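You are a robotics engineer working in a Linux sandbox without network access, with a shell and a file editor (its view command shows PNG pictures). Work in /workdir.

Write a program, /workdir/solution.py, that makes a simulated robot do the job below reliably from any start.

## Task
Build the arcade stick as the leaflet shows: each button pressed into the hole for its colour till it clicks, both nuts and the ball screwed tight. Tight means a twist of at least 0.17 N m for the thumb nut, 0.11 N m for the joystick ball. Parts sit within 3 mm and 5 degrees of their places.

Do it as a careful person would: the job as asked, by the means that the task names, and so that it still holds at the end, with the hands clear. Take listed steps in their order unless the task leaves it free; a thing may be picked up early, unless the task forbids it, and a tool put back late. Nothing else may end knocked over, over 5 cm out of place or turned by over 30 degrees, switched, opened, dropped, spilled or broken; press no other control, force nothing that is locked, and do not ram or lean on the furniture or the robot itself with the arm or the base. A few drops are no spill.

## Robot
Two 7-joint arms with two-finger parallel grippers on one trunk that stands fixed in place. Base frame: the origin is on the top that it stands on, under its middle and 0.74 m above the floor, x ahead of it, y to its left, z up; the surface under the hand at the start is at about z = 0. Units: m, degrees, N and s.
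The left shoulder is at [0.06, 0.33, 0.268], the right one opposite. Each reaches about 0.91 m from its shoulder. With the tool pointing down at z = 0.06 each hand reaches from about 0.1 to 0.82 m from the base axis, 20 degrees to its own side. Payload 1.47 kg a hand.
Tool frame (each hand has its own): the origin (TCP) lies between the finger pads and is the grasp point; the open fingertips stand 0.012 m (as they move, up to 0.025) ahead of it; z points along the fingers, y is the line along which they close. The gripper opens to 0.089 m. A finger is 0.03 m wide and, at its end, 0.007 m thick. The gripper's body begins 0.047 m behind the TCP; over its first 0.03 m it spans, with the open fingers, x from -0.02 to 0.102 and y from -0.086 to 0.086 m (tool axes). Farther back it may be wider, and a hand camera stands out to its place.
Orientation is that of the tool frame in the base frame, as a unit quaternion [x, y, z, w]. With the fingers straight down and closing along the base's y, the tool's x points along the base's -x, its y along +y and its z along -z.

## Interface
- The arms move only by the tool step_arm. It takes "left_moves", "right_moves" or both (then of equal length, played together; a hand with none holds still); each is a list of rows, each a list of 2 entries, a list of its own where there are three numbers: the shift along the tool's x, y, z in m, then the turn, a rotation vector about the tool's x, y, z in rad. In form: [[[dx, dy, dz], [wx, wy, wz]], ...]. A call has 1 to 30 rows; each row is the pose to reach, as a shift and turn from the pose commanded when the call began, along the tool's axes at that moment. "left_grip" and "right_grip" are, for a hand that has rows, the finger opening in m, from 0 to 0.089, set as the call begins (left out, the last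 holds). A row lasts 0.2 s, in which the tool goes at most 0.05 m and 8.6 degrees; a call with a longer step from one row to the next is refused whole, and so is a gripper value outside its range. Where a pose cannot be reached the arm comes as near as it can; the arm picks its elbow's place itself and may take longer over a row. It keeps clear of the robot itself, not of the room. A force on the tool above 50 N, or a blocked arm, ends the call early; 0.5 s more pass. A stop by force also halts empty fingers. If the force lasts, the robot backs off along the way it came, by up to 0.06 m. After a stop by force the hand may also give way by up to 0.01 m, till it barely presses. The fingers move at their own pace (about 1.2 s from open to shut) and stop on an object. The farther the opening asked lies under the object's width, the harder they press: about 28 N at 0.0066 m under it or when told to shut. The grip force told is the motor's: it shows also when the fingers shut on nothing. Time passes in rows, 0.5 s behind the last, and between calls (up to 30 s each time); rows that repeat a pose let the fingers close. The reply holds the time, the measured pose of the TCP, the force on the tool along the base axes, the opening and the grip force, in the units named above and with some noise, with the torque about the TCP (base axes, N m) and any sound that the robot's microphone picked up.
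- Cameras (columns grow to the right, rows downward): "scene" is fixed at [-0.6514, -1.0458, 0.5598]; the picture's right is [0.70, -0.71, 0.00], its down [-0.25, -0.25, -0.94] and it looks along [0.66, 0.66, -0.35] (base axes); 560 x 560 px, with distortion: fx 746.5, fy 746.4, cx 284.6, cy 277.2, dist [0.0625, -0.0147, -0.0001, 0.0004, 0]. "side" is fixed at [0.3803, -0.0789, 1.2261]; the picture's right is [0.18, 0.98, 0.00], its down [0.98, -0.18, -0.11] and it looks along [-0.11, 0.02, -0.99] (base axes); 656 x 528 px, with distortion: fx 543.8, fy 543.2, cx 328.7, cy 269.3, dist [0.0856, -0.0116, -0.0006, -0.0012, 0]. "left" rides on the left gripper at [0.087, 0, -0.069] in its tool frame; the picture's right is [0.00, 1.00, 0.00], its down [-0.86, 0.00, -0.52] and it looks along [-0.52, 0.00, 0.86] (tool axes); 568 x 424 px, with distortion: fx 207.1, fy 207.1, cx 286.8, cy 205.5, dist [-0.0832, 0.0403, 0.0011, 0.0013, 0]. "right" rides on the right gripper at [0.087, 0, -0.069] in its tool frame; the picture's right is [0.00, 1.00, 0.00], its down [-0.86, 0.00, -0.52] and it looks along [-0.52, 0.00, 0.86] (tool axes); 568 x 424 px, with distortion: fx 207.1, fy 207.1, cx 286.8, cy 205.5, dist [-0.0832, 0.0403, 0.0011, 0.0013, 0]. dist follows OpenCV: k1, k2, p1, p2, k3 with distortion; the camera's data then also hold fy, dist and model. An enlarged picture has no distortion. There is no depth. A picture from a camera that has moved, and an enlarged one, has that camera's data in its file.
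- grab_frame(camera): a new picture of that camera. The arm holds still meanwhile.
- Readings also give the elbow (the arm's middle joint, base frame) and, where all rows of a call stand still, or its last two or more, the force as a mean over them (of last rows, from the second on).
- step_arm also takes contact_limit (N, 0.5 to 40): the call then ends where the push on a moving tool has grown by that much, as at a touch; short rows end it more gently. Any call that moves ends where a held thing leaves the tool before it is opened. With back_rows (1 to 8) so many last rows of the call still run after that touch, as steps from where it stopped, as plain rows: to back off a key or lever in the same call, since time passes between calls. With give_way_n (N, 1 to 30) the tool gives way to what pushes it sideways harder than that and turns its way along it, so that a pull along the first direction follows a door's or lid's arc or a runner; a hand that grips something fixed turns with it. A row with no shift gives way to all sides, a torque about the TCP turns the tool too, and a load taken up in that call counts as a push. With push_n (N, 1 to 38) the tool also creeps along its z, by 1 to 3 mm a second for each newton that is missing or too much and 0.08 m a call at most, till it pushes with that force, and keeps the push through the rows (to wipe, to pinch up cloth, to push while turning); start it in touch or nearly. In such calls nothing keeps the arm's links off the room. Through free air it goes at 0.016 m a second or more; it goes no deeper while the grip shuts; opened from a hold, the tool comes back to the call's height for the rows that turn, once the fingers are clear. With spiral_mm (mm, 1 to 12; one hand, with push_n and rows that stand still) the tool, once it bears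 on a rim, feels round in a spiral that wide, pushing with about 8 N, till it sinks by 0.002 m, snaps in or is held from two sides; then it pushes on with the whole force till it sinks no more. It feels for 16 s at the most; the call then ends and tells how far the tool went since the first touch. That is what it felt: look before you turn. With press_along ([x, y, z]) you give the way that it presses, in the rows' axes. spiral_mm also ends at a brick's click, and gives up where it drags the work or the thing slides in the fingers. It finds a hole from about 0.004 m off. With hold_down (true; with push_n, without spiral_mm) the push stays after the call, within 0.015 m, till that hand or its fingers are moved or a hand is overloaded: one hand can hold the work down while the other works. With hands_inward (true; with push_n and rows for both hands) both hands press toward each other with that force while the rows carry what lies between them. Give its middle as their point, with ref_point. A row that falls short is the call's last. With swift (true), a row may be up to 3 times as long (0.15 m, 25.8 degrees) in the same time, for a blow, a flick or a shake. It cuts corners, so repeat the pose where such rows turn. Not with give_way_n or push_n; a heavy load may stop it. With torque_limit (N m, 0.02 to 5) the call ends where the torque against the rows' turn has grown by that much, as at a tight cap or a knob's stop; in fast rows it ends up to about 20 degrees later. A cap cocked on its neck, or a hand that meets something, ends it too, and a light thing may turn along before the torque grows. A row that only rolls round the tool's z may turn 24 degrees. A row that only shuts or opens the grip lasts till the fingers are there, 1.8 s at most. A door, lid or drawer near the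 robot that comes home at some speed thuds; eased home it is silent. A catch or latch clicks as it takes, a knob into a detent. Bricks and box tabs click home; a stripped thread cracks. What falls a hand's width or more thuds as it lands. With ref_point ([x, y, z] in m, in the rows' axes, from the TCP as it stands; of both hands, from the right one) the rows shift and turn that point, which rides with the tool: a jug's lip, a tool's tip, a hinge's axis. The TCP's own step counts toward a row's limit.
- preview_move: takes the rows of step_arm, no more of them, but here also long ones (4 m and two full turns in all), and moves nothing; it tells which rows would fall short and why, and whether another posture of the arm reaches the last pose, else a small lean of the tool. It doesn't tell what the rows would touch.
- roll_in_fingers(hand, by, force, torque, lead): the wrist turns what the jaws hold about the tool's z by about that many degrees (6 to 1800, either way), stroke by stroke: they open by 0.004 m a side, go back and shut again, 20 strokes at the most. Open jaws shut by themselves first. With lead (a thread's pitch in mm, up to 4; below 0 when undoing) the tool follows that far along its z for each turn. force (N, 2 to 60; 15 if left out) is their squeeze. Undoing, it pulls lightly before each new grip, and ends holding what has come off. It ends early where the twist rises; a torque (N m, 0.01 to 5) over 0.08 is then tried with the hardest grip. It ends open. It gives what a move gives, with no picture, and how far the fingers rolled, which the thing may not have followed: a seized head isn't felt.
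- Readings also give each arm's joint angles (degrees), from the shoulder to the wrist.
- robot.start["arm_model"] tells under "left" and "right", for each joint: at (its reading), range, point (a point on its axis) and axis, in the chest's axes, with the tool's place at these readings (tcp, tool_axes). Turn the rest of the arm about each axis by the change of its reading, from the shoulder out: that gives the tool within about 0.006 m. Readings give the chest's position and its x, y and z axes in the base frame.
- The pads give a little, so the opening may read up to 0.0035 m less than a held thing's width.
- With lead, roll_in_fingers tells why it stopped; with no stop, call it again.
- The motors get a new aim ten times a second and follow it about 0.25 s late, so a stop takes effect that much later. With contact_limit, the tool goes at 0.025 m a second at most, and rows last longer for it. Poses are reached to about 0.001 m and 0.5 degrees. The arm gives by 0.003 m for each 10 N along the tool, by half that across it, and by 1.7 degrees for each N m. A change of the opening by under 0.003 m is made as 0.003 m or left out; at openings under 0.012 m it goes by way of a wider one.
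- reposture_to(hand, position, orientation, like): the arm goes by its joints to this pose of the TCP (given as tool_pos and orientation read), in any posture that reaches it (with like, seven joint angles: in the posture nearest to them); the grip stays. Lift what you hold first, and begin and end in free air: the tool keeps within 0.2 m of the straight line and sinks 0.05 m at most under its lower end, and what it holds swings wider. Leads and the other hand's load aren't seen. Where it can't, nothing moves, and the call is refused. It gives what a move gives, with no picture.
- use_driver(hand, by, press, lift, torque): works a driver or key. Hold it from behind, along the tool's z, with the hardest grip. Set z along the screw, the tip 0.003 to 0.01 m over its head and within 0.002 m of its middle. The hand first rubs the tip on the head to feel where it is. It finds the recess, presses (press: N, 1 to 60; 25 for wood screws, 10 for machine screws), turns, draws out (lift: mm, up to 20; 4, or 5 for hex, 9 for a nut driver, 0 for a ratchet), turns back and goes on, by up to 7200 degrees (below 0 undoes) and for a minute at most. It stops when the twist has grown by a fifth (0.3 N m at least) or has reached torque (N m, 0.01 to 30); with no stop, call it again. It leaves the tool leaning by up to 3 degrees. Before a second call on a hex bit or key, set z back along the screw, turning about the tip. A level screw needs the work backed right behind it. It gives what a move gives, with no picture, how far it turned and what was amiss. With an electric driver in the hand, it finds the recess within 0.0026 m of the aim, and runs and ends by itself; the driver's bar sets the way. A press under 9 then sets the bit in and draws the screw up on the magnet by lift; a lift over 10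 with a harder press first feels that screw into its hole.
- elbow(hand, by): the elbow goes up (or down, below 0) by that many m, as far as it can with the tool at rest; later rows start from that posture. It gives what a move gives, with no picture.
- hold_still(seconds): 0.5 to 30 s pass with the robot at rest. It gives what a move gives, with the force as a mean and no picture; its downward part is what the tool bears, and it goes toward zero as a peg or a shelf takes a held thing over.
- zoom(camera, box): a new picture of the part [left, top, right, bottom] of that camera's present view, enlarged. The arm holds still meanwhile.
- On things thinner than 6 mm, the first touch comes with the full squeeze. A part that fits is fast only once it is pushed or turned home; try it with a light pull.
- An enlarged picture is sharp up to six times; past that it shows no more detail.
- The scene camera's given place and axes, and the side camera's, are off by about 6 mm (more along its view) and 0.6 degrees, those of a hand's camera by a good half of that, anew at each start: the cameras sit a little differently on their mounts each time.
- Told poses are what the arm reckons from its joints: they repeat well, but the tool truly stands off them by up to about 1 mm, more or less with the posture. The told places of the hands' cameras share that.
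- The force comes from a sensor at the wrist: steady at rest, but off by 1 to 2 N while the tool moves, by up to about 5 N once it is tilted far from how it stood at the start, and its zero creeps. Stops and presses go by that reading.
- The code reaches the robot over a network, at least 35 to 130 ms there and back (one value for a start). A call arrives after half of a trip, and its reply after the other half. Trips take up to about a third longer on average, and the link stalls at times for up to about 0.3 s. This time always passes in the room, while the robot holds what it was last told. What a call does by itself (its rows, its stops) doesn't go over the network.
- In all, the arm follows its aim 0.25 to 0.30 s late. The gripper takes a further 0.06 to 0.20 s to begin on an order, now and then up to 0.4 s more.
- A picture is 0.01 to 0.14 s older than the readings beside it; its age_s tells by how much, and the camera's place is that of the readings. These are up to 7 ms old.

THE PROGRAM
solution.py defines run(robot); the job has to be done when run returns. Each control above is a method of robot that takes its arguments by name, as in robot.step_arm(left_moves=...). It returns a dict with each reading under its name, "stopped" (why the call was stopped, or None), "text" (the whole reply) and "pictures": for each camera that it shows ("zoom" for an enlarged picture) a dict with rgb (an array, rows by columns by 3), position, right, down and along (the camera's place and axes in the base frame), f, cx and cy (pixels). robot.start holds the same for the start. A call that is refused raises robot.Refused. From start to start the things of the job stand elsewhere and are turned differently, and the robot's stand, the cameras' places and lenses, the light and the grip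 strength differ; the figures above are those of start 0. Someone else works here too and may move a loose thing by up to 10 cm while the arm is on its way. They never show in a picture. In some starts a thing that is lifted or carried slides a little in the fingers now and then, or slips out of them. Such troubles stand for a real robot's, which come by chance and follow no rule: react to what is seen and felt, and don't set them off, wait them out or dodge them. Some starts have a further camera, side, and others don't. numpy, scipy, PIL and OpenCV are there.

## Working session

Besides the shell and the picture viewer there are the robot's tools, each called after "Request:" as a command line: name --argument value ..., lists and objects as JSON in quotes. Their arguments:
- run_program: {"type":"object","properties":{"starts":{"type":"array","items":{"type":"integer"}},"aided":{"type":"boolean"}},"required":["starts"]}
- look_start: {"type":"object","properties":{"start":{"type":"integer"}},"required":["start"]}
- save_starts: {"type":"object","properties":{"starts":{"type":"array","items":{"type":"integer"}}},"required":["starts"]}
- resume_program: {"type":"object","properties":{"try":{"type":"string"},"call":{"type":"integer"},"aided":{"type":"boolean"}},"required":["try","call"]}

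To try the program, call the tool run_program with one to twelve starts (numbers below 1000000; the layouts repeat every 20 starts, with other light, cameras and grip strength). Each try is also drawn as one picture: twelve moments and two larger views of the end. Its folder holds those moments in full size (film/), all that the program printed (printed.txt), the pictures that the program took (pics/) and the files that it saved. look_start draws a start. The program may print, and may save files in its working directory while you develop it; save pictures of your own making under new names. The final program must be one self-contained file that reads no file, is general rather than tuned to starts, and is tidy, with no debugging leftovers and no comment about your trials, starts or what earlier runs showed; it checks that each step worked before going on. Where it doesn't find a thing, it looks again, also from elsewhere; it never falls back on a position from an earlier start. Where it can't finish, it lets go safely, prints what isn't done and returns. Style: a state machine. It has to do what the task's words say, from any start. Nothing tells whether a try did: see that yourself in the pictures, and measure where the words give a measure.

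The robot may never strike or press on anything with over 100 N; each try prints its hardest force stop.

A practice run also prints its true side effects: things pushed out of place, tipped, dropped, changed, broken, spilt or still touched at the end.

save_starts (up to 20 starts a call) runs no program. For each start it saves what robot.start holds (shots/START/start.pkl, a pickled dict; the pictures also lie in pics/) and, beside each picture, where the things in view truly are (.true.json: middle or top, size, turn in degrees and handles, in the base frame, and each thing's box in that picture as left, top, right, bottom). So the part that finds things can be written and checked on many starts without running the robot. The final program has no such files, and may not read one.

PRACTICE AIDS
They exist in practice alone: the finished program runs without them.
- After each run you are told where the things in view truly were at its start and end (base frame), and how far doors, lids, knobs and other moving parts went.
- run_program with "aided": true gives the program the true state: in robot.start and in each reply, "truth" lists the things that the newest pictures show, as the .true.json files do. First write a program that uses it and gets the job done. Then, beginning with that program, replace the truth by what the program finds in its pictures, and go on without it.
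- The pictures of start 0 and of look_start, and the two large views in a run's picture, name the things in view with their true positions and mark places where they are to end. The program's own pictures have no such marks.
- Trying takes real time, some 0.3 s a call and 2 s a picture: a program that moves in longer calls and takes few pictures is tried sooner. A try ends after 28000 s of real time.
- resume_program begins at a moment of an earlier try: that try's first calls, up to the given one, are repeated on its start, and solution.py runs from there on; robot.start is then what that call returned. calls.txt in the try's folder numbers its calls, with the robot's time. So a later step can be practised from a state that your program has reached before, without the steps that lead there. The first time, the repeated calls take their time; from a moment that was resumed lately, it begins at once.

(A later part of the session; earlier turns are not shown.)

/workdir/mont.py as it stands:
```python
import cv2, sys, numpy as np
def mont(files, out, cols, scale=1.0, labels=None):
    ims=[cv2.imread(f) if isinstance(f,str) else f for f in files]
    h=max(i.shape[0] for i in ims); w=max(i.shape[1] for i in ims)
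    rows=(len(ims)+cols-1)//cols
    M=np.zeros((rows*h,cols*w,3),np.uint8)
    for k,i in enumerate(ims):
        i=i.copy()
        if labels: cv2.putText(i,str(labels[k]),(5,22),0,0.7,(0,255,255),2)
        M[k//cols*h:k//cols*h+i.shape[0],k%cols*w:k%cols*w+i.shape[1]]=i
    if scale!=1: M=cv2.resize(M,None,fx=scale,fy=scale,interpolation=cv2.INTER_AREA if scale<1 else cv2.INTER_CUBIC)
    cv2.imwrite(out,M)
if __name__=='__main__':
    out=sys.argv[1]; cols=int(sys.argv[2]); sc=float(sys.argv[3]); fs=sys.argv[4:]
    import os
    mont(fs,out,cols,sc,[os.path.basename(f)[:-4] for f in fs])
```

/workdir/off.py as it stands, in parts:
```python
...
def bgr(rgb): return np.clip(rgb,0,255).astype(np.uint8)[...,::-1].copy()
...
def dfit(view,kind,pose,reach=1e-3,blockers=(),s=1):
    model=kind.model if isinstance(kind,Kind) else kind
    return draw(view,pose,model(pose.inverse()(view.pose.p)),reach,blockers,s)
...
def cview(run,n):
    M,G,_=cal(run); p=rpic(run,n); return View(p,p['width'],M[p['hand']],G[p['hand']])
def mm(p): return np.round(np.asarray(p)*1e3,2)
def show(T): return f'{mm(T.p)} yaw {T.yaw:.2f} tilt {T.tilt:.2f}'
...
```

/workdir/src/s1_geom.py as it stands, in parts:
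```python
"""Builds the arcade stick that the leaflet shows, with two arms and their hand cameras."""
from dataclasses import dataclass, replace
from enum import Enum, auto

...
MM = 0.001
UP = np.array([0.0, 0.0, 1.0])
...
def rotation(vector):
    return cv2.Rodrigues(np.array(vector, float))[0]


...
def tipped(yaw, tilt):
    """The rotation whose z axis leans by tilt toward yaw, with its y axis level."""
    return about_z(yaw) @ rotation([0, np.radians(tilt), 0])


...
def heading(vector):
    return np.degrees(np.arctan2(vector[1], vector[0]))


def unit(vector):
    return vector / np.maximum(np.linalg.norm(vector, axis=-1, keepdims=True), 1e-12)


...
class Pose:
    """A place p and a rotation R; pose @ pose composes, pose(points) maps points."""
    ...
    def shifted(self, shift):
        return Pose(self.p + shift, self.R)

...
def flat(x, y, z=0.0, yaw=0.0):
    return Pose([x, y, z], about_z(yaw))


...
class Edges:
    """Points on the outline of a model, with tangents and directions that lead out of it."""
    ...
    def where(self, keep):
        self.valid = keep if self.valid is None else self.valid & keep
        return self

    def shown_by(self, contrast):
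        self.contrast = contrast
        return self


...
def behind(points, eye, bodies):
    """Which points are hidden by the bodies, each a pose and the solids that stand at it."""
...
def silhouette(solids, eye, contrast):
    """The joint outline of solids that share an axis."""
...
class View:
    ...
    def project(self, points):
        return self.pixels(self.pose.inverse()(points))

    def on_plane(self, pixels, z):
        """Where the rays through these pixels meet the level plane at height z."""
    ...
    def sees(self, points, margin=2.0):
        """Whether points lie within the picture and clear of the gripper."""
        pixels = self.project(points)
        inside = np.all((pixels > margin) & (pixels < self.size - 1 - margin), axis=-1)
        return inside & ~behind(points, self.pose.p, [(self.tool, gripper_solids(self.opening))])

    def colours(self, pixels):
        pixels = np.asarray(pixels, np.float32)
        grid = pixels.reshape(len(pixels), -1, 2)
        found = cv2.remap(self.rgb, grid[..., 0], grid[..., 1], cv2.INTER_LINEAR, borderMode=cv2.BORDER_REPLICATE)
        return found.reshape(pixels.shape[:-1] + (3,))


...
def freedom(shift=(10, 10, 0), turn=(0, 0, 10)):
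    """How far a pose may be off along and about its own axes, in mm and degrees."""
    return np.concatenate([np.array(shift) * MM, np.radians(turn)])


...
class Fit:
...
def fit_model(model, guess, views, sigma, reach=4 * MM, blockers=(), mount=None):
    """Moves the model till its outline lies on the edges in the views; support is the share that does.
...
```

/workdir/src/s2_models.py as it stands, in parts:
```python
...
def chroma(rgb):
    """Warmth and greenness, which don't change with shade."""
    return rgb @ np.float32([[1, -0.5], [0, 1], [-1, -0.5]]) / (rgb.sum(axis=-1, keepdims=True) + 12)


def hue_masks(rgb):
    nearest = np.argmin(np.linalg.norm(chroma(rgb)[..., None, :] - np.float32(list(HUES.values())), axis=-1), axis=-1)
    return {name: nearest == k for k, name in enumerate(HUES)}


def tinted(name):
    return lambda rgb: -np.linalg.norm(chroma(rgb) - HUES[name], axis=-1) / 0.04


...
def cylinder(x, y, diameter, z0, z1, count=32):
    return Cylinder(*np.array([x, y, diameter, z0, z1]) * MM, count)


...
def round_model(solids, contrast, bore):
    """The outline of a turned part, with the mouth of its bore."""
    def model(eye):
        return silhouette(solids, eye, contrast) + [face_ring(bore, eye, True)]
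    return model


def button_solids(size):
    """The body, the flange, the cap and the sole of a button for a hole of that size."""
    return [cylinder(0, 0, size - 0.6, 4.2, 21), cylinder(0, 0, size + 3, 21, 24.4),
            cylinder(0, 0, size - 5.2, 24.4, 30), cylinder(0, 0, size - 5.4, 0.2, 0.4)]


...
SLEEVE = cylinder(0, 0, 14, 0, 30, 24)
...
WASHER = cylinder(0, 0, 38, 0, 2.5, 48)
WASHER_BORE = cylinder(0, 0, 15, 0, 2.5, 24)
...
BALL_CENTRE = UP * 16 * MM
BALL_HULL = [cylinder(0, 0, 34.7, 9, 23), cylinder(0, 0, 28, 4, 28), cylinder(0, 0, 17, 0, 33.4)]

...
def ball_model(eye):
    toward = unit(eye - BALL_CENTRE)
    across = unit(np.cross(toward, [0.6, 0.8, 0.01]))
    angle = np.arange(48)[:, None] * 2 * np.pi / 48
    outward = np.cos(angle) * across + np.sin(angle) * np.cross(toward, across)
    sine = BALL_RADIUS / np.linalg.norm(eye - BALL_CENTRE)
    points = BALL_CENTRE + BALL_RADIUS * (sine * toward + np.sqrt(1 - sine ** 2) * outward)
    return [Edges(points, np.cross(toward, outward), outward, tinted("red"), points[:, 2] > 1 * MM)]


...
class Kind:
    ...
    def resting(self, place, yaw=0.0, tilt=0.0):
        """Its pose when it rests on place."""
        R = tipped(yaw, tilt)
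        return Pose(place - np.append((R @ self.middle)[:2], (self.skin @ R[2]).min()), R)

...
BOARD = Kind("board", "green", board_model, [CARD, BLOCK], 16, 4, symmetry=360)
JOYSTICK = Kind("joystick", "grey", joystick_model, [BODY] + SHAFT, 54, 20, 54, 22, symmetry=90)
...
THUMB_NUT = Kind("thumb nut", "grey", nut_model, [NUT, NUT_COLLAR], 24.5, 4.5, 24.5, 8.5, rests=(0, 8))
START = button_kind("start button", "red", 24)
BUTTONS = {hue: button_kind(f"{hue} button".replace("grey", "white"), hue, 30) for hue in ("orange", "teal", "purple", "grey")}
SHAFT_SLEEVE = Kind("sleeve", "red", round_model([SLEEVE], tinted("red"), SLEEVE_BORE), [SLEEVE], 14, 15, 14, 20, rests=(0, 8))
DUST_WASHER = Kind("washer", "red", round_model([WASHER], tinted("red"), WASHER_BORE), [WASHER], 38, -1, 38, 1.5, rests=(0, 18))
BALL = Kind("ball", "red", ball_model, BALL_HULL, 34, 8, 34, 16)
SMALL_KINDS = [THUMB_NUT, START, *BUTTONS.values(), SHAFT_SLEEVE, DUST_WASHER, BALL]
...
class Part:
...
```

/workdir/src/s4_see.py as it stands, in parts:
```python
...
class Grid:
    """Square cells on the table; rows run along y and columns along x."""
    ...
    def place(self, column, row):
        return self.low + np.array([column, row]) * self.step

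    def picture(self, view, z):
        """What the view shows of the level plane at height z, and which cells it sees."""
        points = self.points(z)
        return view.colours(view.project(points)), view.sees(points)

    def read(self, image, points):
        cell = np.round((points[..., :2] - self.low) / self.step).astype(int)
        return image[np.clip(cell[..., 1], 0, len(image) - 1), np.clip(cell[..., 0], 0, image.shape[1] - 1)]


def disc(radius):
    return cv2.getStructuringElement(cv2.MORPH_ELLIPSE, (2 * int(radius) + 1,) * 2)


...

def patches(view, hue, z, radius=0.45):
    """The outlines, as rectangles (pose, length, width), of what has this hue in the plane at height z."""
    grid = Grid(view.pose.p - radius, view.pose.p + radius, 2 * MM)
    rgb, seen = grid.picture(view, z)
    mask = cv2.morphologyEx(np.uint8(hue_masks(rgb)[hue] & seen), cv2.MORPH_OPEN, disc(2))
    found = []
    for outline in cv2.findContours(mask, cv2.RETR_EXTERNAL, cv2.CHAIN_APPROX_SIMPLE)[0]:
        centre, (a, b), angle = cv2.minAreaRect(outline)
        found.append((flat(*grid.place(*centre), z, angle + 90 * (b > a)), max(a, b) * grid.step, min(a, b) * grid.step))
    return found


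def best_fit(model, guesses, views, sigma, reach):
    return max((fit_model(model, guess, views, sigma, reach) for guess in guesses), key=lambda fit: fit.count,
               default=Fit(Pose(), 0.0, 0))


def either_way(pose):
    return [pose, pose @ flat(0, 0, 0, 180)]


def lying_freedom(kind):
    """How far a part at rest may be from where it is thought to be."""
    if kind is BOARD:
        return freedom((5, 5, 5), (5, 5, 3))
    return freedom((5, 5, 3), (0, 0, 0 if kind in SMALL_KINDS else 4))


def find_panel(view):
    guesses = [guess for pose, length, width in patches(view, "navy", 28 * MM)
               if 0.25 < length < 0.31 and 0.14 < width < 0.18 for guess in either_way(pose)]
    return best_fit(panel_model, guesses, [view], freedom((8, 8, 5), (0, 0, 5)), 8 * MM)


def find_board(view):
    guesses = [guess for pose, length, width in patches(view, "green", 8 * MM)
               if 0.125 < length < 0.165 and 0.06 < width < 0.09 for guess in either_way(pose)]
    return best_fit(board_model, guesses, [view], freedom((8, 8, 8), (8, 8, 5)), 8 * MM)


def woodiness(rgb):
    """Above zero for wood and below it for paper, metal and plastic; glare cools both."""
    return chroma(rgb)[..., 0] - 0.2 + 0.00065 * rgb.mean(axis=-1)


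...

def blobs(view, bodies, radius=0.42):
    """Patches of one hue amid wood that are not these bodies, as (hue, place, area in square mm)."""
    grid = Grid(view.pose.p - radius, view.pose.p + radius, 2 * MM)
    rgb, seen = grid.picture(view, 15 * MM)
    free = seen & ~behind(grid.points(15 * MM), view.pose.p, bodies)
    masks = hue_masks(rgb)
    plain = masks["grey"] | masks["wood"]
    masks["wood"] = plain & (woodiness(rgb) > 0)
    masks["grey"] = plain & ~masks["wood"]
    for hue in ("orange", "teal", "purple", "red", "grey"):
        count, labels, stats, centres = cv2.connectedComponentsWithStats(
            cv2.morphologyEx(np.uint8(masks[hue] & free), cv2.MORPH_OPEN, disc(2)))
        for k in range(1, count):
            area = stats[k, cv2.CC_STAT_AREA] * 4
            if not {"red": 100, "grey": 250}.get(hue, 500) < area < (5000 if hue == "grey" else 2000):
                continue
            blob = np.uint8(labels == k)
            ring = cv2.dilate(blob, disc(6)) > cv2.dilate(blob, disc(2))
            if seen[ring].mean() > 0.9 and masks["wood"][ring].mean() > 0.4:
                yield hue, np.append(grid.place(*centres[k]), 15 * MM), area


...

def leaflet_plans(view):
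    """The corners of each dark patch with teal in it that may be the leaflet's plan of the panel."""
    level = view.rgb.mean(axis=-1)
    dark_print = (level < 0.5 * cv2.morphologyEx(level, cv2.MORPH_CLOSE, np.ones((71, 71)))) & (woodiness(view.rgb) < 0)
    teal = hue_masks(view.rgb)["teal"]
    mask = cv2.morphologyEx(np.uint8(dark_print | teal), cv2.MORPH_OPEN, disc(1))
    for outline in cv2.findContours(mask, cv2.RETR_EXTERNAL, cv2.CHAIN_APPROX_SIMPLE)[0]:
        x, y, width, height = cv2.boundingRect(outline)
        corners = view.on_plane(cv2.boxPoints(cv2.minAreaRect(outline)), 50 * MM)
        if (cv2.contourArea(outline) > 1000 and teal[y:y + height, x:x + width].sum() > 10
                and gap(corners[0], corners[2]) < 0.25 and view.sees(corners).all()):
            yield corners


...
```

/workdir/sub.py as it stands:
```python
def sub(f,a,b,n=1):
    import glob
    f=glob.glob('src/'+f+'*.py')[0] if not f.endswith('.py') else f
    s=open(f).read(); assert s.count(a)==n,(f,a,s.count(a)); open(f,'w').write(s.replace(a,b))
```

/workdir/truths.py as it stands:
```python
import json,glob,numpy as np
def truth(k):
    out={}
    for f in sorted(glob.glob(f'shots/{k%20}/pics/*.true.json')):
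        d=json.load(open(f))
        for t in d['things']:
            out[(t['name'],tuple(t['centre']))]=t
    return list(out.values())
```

View /workdir/my/a.png

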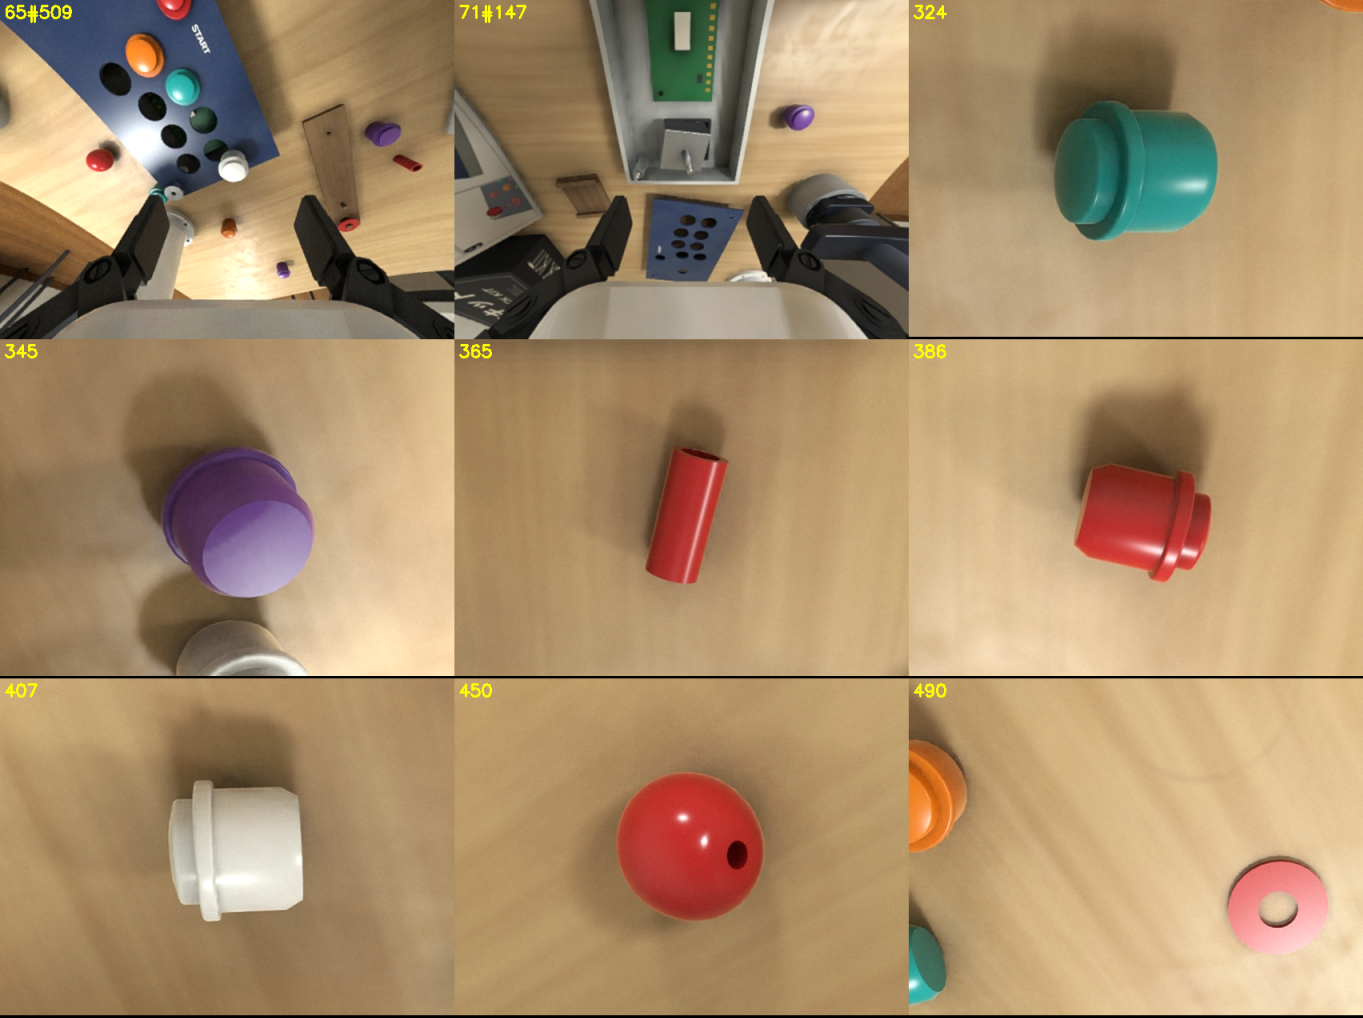

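```bash
cd /workdir && python3 - <<'EOF'
from sub import sub
s=open('src/s4_see.py').read()
a=s.index('def patches(view'); b=s.index('def woodiness')
s=s[:a]+'''def patches(view, hue, z, radius=0.45):
    """The outlines, as rectangles (pose, length, width), of what has this hue in the plane at height z."""
    grid = Grid(view.pose.p - radius, view.pose.p + radius, 2 * MM)
    rgb, seen = grid.picture(view, z)
    mask = cv2.morphologyEx(np.uint8(hue_masks(rgb)[hue] & seen), cv2.MORPH_OPEN, disc(2))
    found = []
    for outline in cv2.findContours(mask, cv2.RETR_EXTERNAL, cv2.CHAIN_APPROX_SIMPLE)[0]:
        centre, (a, b), angle = cv2.minAreaRect(outline)
        found.append((flat(*grid.place(*centre), z, angle + 90 * (b > a)), max(a, b) * grid.step, min(a, b) * grid.step))
    return found


def best_fit(model, guesses, views, sigma, reach, blockers=()):
    fits = (fit_model(model, guess, views, sigma, reach, blockers) for guess in guesses)
    return max(fits, key=lambda fit: fit.count, default=Fit(Pose(), 0.0, 0))


def either_way(pose):
    return [pose, pose @ flat(0, 0, 0, 180)]


def lying_freedom(kind, pose):
    """How far a part at rest may be from where it is thought to be."""
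    spin = 0 if kind in SMALL_KINDS else 4
    if kind is BOARD or 2 < pose.tilt < 178:
        return freedom((5, 5, 5), (5, 5, spin))
    return freedom((5, 5, 3), (0, 0, spin))


def find_plate(kind, view, heights, blockers, askew):
    """The panel or the board, by its hue and size. It lies about level at one of these heights, or may lie askew."""
    size = 2 * kind.hull[0].half
    tips = [(0, 0)] + askew * [(0, 15), (0, -15), (15, 0), (-15, 0)]
    guesses = [guess @ Pose(R=rotation(np.radians([*tip, 0])))
               for z in heights for pose, *sides in patches(view, kind.hue, z)
               if np.all(np.abs(sides / size - 1) < (0.25 if askew else 0.14))
               for guess in either_way(pose) for tip in tips]
    tilt = 8 * (askew or kind is BOARD)
    return best_fit(kind.model, guesses, [view], freedom((8, 8, 8), (tilt, tilt, 5)), (12 if askew else 8) * MM, blockers)


'''+s[b:]
a=s.index('def blobs(view'); b=s.index('def leaflet_plans')
s=s[:a]+'''def blob_masks(rgb, on_table):
    """What may be a part of each hue; grey stands for white, metal and black."""
    masks = hue_masks(rgb)
    plain = masks["grey"] | masks["wood"]
    warmth, greenness = np.moveaxis(chroma(rgb), -1, 0)
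    masks["red"] |= (warmth > 0.1) & (greenness < -0.05) & ~masks["orange"]
    masks["wood"] = plain & (woodiness(rgb) > 0) & ~masks["red"]
    masks["grey"] = plain & ~masks["wood"] & ~masks["red"]
    if not on_table:
        level = np.log(rgb.mean(axis=-1) + 8)
        masks["grey"] &= cv2.morphologyEx(level, cv2.MORPH_TOPHAT, disc(12)) > 0.25
    return masks


def blobs(view, grid, level, bodies):
    """Patches of one hue on the table or on the panel, other than these bodies, as (hue, place, area in square mm)."""
    z = level + 15 * MM
    rgb, seen = grid.picture(view, z)
    grown = [(pose, [solid.grown(2 * MM) for solid in solids]) for pose, solids in bodies]
    free = seen & ~behind(grid.points(z), view.pose.p, grown)
    masks = blob_masks(rgb, on_table=level == 0)
    for hue in ("orange", "teal", "purple", "red", "grey"):
        count, labels, stats, centres = cv2.connectedComponentsWithStats(
            cv2.morphologyEx(np.uint8(masks[hue] & free), cv2.MORPH_OPEN, disc(2)))
        for k in range(1, count):
            area = stats[k, cv2.CC_STAT_AREA] * 4
            if not {"red": 100, "grey": 250}.get(hue, 400) < area < (6000 if hue == "grey" else 3000):
                continue
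            blob = np.uint8(labels == k)
            ring = cv2.dilate(blob, disc(6)) > cv2.dilate(blob, disc(2))
            if seen[ring].mean() > 0.9 and (level > 0 or (masks["wood"] | ~free)[ring].mean() > 0.4):
                yield hue, np.append(grid.place(*centres[k]), z), area


def attitudes(kind):
    """Groups of (yaw, tilt) in which a part may rest, the likeliest first, each with a weight."""
    if kind is JOYSTICK:
        return [(1.0, [(yaw, 0) for yaw in range(0, 90, 15)]),
                (0.9, [(yaw, tilt) for yaw in range(0, 360, 15) for tilt in (12, 30, 90)])]
    if kind is BALL:
        return [(1.0, [(0, 0)])]
    two_ended = kind not in (SHAFT_SLEEVE, DUST_WASHER)
    return [(1.0, [(0, 0)] + two_ended * [(0, 180)]),
            (0.9, [(yaw, kind.lying) for yaw in range(0, 360 if two_ended else 180, 20)]),
            (0.8, [(yaw, tilt) for yaw in range(0, 360, 30) for tilt in (25, 55) + two_ended * (125, 155)])]


def rest_freedom(kind, tilt):
    if tilt == kind.lying:
        return freedom((2, 6, 6), (15, 2, 0))
    askew = 15 * (tilt % 180 > 0)
    return freedom((6, 6, 5 if askew else 2), (askew, askew, 10 * (kind is JOYSTICK)))


def identify(kinds, place, view, levels, blockers=()):
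    """The part of one of these kinds that an enlarged view shows at place, or None. levels(kind): what it may rest on."""
    best, best_score = None, 0.6
    for group in range(3):
        for kind in kinds:
            for weight, ways in attitudes(kind)[group:group + 1]:
                for (yaw, tilt), level in itertools.product(ways, levels(kind)):
                    if weight <= best_score:
                        break
                    guess = kind.resting(UP * level, yaw, tilt)
                    shown = guess(kind.middle)[2] + (4 * MM if kind in (THUMB_NUT, JOYSTICK) else 0)
                    guess = guess.shifted(view.on_plane(view.project(place), shown) * [1, 1, 0])
                    fit = fit_model(kind.model, guess, [view], rest_freedom(kind, tilt), 7 * MM, blockers)
                    if fit.count > 20 and fit.support * weight > best_score:
                        best, best_score = Part(kind, fit.pose), fit.support * weight
    return best


def ball_attitude(view, pose):
    """The ball's pose as its bore tells it, or None if the bore doesn't show."""
    centre = pose(BALL_CENTRE)
    directions = unit(np.random.default_rng(0).normal(size=(6000, 3)))
    directions = directions[directions @ unit(view.pose.p - centre) > 0.3]
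    points = centre + directions * BALL_CENTRE[2]
    red = view.colours(view.project(points))[:, 0]
    bore = view.sees(points) & (red < 0.45 * np.median(red))
    axis = -unit(directions[bore].sum(axis=0))
    if bore.sum() < 20 or np.mean(directions[bore] @ -axis > np.cos(0.3)) < 0.8:
        return None
    R = tipped(heading(axis), np.degrees(np.arccos(axis[2])))
    return Pose(centre - R @ BALL_CENTRE, R)


'''+s[b:]
open('src/s4_see.py','w').write(s)
sub('s1','from dataclasses import dataclass, replace\n','import itertools\nfrom dataclasses import dataclass, replace\n')
sub('s2','''    return [Edges(points, np.cross(toward, outward), outward, tinted("red"), points[:, 2] > 1 * MM)]''',
'''    return [Edges(points, np.cross(toward, outward), outward, tinted("red"), points[:, 2] > 1 * MM),
            BALL_BORE.ring(0, True).where(np.full(BALL_BORE.count, unit(eye)[2] < -0.3)).shown_by(bright)]''')
sub('s2','BALL_HULL = [','BALL_BORE = cylinder(0, 0, 6.5, 0, 10, 16)\nBALL_HULL = [')
sub('s2','[SLEEVE], 14, 15, 14, 20,','[SLEEVE], 14, 15, 14, 23,')
EOF
cat > t1.py <<'EOF'
exec(open('off.py').read())
import time
ims=[];lab=[]
for n,hue,px in ((324,'teal',None),(345,'purple',None),(365,'red',None),(386,'red',None),(407,'grey',None),(427,'orange',None),(510,'orange',None),(450,'red',None),(490,'red',(461,285)),(530,'purple',None)):
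    v=cview('028_start40',n); place=v.on_plane(v.size/2 if px is None else np.array(px),15*MM)
    t=time.time(); p=identify([k for k in SMALL_KINDS if k.hue==hue],place,v,lambda k:np.array(k.rests)*MM); t=time.time()-t
    if p and p.kind is BALL: p.pose=ball_attitude(v,p.pose) or p.pose
    f=p and fit_model(p.kind.model,p.pose,[v],lying_freedom(p.kind,p.pose),2*MM)
    print(n,f'{t:.1f}s',p and (p.kind.name,show(p.pose),round(f.support,2),show(f.pose)))
    ims.append(dfit(v,p.kind,f.pose) if p else bgr(v.rgb)); lab.append(str(n))
mont(ims,'my/a.png',4,0.6,lab)
EOF
python3 t1.py
```

```text
324 1.5s ('teal button', '[ 300.7  -495.92   11.53] yaw 60.46 tilt 83.65', 0.91, '[ 300.6  -495.98   11.31] yaw 60.50 tilt 83.63')
345 0.1s ('purple button', '[ 219.95 -466.37   31.18] yaw 180.00 tilt 180.00', 0.97, '[ 220.   -466.36   31.27] yaw 180.00 tilt 180.00')
365 1.7s ('sleeve', '[ 370.41 -405.91    5.14] yaw 173.50 tilt 90.15', 0.95, '[ 370.16 -405.97    4.05] yaw -14.25 tilt 89.25')
386 8.6s None
407 9.0s None
427 4.5s None
510 4.5s None
450 0.2s ('ball', '[ 568.57 -374.63   25.81] yaw 158.85 tilt 127.75', 1.0, '[ 568.63 -374.06   25.68] yaw 158.87 tilt 126.97')
490 8.2s None
530 4.9s None
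```

```bash
cd /workdir && cat > t1.py <<'EOF'
exec(open('off.py').read())
import time
ims=[];lab=[]
for n,kind,px in ((386,START,None),(407,BUTTONS['grey'],None),(427,BUTTONS['orange'],None),(510,BUTTONS['orange'],None),(490,DUST_WASHER,(461,285)),(530,BUTTONS['purple'],None)):
    v=cview('028_start40',n); place=v.on_plane(v.size/2 if px is None else np.array(px),15*MM)
    print(n,mm(place),mm(v.pose.p),v.focal,v.sees(place))
    R=[]
    for w,ways in attitudes(kind)[:2]:
        for yaw,tilt in ways:
            g=kind.resting(UP*0,yaw,tilt); g=g.shifted(v.on_plane(v.project(place),g(kind.middle)[2])*[1,1,0])
            f=fit_model(kind.model,g,[v],rest_freedom(kind,tilt),7*MM); R.append((f.support,f.count,yaw,tilt,f.pose,g))
    R.sort(key=lambda r:-r[0]); print([(round(r[0],2),)+r[1:4] for r in R[:3]],show(R[0][4]))
    ims.append(dfit(v,kind,R[0][4])); lab.append(str(n))
mont(ims,'my/a.png',3,0.8,lab)
EOF
python3 t1.py
```

```text
386 [ 566.85 -495.28   15.  ] [ 656.02 -458.87  225.64] [1172.9 1172.9] True
[(0.61, 61, 240, 84), (0.58, 57, 260, 84), (0.39, 30, 60, 84)] [ 564.83 -482.73    9.17] yaw -118.39 tilt 83.09
407 [ 302.42 -364.38   15.  ] [ 374.37 -422.47  225.54] [1152.4 1152.4] True
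[(0.64, 64, 60, 84), (0.63, 63, 80, 84), (0.62, 62, 100, 84)] [ 297.31 -381.78   14.63] yaw 59.51 tilt 84.57
427 [ 457.38 -602.2    15.  ] [ 532.64 -633.53  226.14] [1093.4 1093.4] True
[(0.62, 62, 220, 84), (0.4, 29, 40, 84), (0.38, 28, 20, 84)] [ 467.4  -592.53   13.18] yaw -140.22 tilt 82.58
510 [ 380.68 -597.6    15.  ] [ 344.17 -622.98  225.34] [832.6 832.6] True
[(0.65, 56, 300, 84), (0.49, 41, 120, 84), (0.33, 27, 140, 84)] [ 370.89 -586.49   13.6 ] yaw -59.91 tilt 83.43
490 [ 255.53 -617.17   15.  ] [ 343.67 -642.48  225.14] [788.3 788.3] True
[(0.58, 43, 0, 0), (0.23, 17, 0, 90), (0.19, 14, 120, 90)] [ 248.9  -615.07   -0.37] yaw 0.00 tilt 0.00
530 [ 126.77 -570.46   15.  ] [ 346.77 -623.77  225.14] [1208.7 1208.7] True
[(0.66, 52, 260, 84), (0.66, 52, 280, 84), (0.62, 48, 300, 84)] [ 131.08 -558.3    14.25] yaw -99.92 tilt 83.76
```

View /workdir/my/a.png

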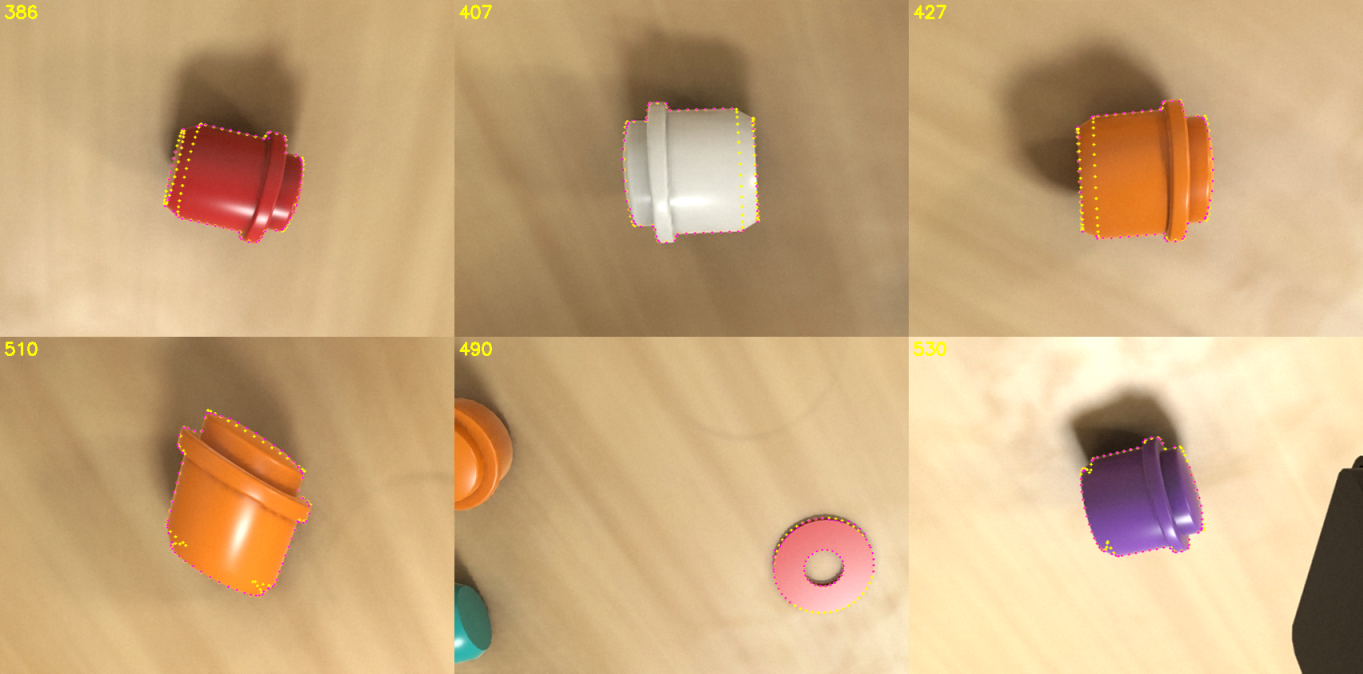

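```bash
cd /workdir && python3 - <<'EOF'
from sub import sub
sub('s1','''def silhouette(solids, eye, contrast):
    """The joint outline of solids that share an axis."""''','''def silhouette(solids, eye, contrast, fillers=()):
    """The joint outline of solids that share an axis; the fillers close gaps between them."""''')
sub('s1','            for other in solids:\n                if other is not solid:','            for other in [*solids, *fillers]:\n                if other is not solid:')
sub('s2','''    solids = button_solids(size)

''','''    solids = button_solids(size)
    chamfer = [cylinder(0, 0, size - 5.4, 0.3, 4.2), cylinder(0, 0, size - 3.6, 1.7, 4.2), cylinder(0, 0, size - 1.8, 3.2, 4.2)]

''')
sub('s2','return silhouette(solids, eye, tinted(hue)) + rims','return silhouette(solids, eye, tinted(hue), chamfer) + rims')
sub('s2','def bright(rgb):','''def reddish(rgb):
    """Holds also where glare turns a flat red face pink."""
    return chroma(rgb) @ np.float32([0.5, -1]) / 0.04


def bright(rgb):''')
sub('s2','round_model([WASHER], tinted("red"), WASHER_BORE)','round_model([WASHER], reddish, WASHER_BORE)')
EOF
grep -n "grey(" src/*.py | head; cat > t1.py <<'EOF'
exec(open('off.py').read())
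import time
for n,hue,px in ((324,'teal',None),(345,'purple',None),(365,'red',None),(386,'red',None),(407,'grey',None),(427,'orange',None),(510,'orange',None),(450,'red',None),(490,'red',(461,285)),(530,'purple',None)):
    v=cview('028_start40',n); place=v.on_plane(v.size/2 if px is None else np.array(px),15*MM)
    t=time.time(); p=identify([k for k in SMALL_KINDS if k.hue==hue],place,v,lambda k:np.array(k.rests)*MM); t=time.time()-t
    if p and p.kind is BALL: p.pose=ball_attitude(v,p.pose) or p.pose
    f=p and fit_model(p.kind.model,p.pose,[v],lying_freedom(p.kind,p.pose),2*MM)
    print(n,f'{t:.1f}s',p and (p.kind.name,show(p.pose),round(f.support,2)))
EOF
python3 t1.py; sed -n 1,75p runs/027_start69/log.txt | grep -v "prev" | cut -c1-150 | tail -50
```

```text
src/s2_models.py:25:def grey(rgb):
324 1.8s ('teal button', '[ 300.75 -495.91   11.54] yaw 79.76 tilt 83.64', 0.91)
345 0.2s ('purple button', '[ 219.95 -466.37   31.18] yaw 180.00 tilt 180.00', 0.97)
365 1.9s ('sleeve', '[ 370.41 -405.91    5.14] yaw 173.50 tilt 90.15', 0.95)
386 9.8s ('start button', '[ 564.68 -482.77    8.94] yaw -82.01 tilt 82.98', 0.77)
407 3.4s ('white button', '[ 297.3  -381.77   14.57] yaw 59.52 tilt 84.56', 0.9)
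427 1.8s ('orange button', '[ 467.51 -592.55   13.27] yaw -157.92 tilt 82.41', 0.89)
510 6.1s ('orange button', '[ 370.95 -586.41   13.42] yaw -78.74 tilt 83.65', 0.79)
450 0.3s ('ball', '[ 568.57 -374.63   25.81] yaw 158.85 tilt 127.75', 1.0)
490 9.7s ('washer', '[ 248.72 -615.02   -0.72] yaw 0.00 tilt 0.00', 0.73)
530 6.1s ('purple button', '[ 130.69 -558.2    13.93] yaw -63.19 tilt 83.88', 0.8)
#23 grab r
#24 41s repo r  p 316.1,-243.9,150.4 q 17,-36,2,162,1,54,59 F 0,-0,0 w 88.7/0 
#25 grab r
#26 43s repo r  p 315.9,-244.1,240.5 q 18,-42,1,150,0,72,120 F 0,-0,-0 w 88.7/0 
#27 grab r
>>  fit measure_mount case [ 298.7 -249.3    0. ] yaw -90.5 tilt 0.0 moved [-0. -0.  0.] sup 0.96 n 1592
== SURVEY after #27 
#28 47s repo r  p 152.9,17.5,329.8 q 76,-41,-1,143,-1,56,0 F -1,0,0 w 88.7/0 
#29 grab r
#30 zoom r
>>  fit notice panel [232.2  88.7  28.1] yaw -110.0 tilt 0.0 moved [0.7 0.8 0.3] sup 0.99 n 386
>>  fit notice panel [232.2  88.6  27.7] yaw 70.0 tilt 0.0 moved [-0.7 -0.8 -0. ] sup 0.29 n 113
>>  add panel [232.2  88.7  28.1] yaw -110.0 tilt 0.0
#31 zoom r
>>  add teal button [ 156.7 -109.     0.4] yaw 0.0 tilt 0.0
#32 zoom r
#33 zoom r
#34 51s repo r  p 292.1,-54.7,329.5 q 49,-41,1,143,1,56,-1 F -0,-0,0 w 88.7/0 
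#35 grab r
#36 zoom r
>>  fit notice board [502.8   4.3  11. ] yaw 25.4 tilt 7.9 moved [-0.3 -0.7 -0.7] sup 0.95 n 123
>>  fit notice board [502.8   4.3  11. ] yaw -154.6 tilt 7.9 moved [ 0.3  0.8 -0.7] sup 0.75 n 97
>>  add board [502.8   4.3  11. ] yaw 25.4 tilt 7.9
#37 zoom r
#38 zoom r
>>  add joystick [ 438.5 -195.    -1.7] yaw -4.8 tilt 0.0
#39 zoom r
#40 zoom r
#41 zoom r
#42 zoom r
#43 zoom r
#44 55s repo r  p 386.5,-178.4,330.5 q 25,-41,0,143,0,57,-1 F -0,0,-0 w 88.7/0 
#45 grab r
#46 zoom r
#47 zoom r
>>  add ball [ 589.6 -550.9   -2.6] yaw 0.0 tilt 0.0
#48 zoom r
>>  add start button [ 422.9 -272.5   -0.4] yaw 0.0 tilt 0.0
#49 zoom r
#50 58s repo r  p 420.3,-330.2,330.2 q 0,-41,-0,143,0,56,-0 F -0,0,0 w 88.7/0 
#51 grab r
#52 zoom r
>>  add orange button [ 526.  -584.4   -0.4] yaw 0.0 tilt 0.0
#53 zoom r
>>  add sleeve [ 370.4 -697.2   -0.9] yaw 0.0 tilt 0.0
#54 zoom r
>>  add washer [ 427.3 -589.8   17. ] yaw 0.0 tilt 0.0
#55 zoom r
>>  add white button [ 438.7 -690.8    0. ] yaw 0.0 tilt 0.0
#56 zoom r
```

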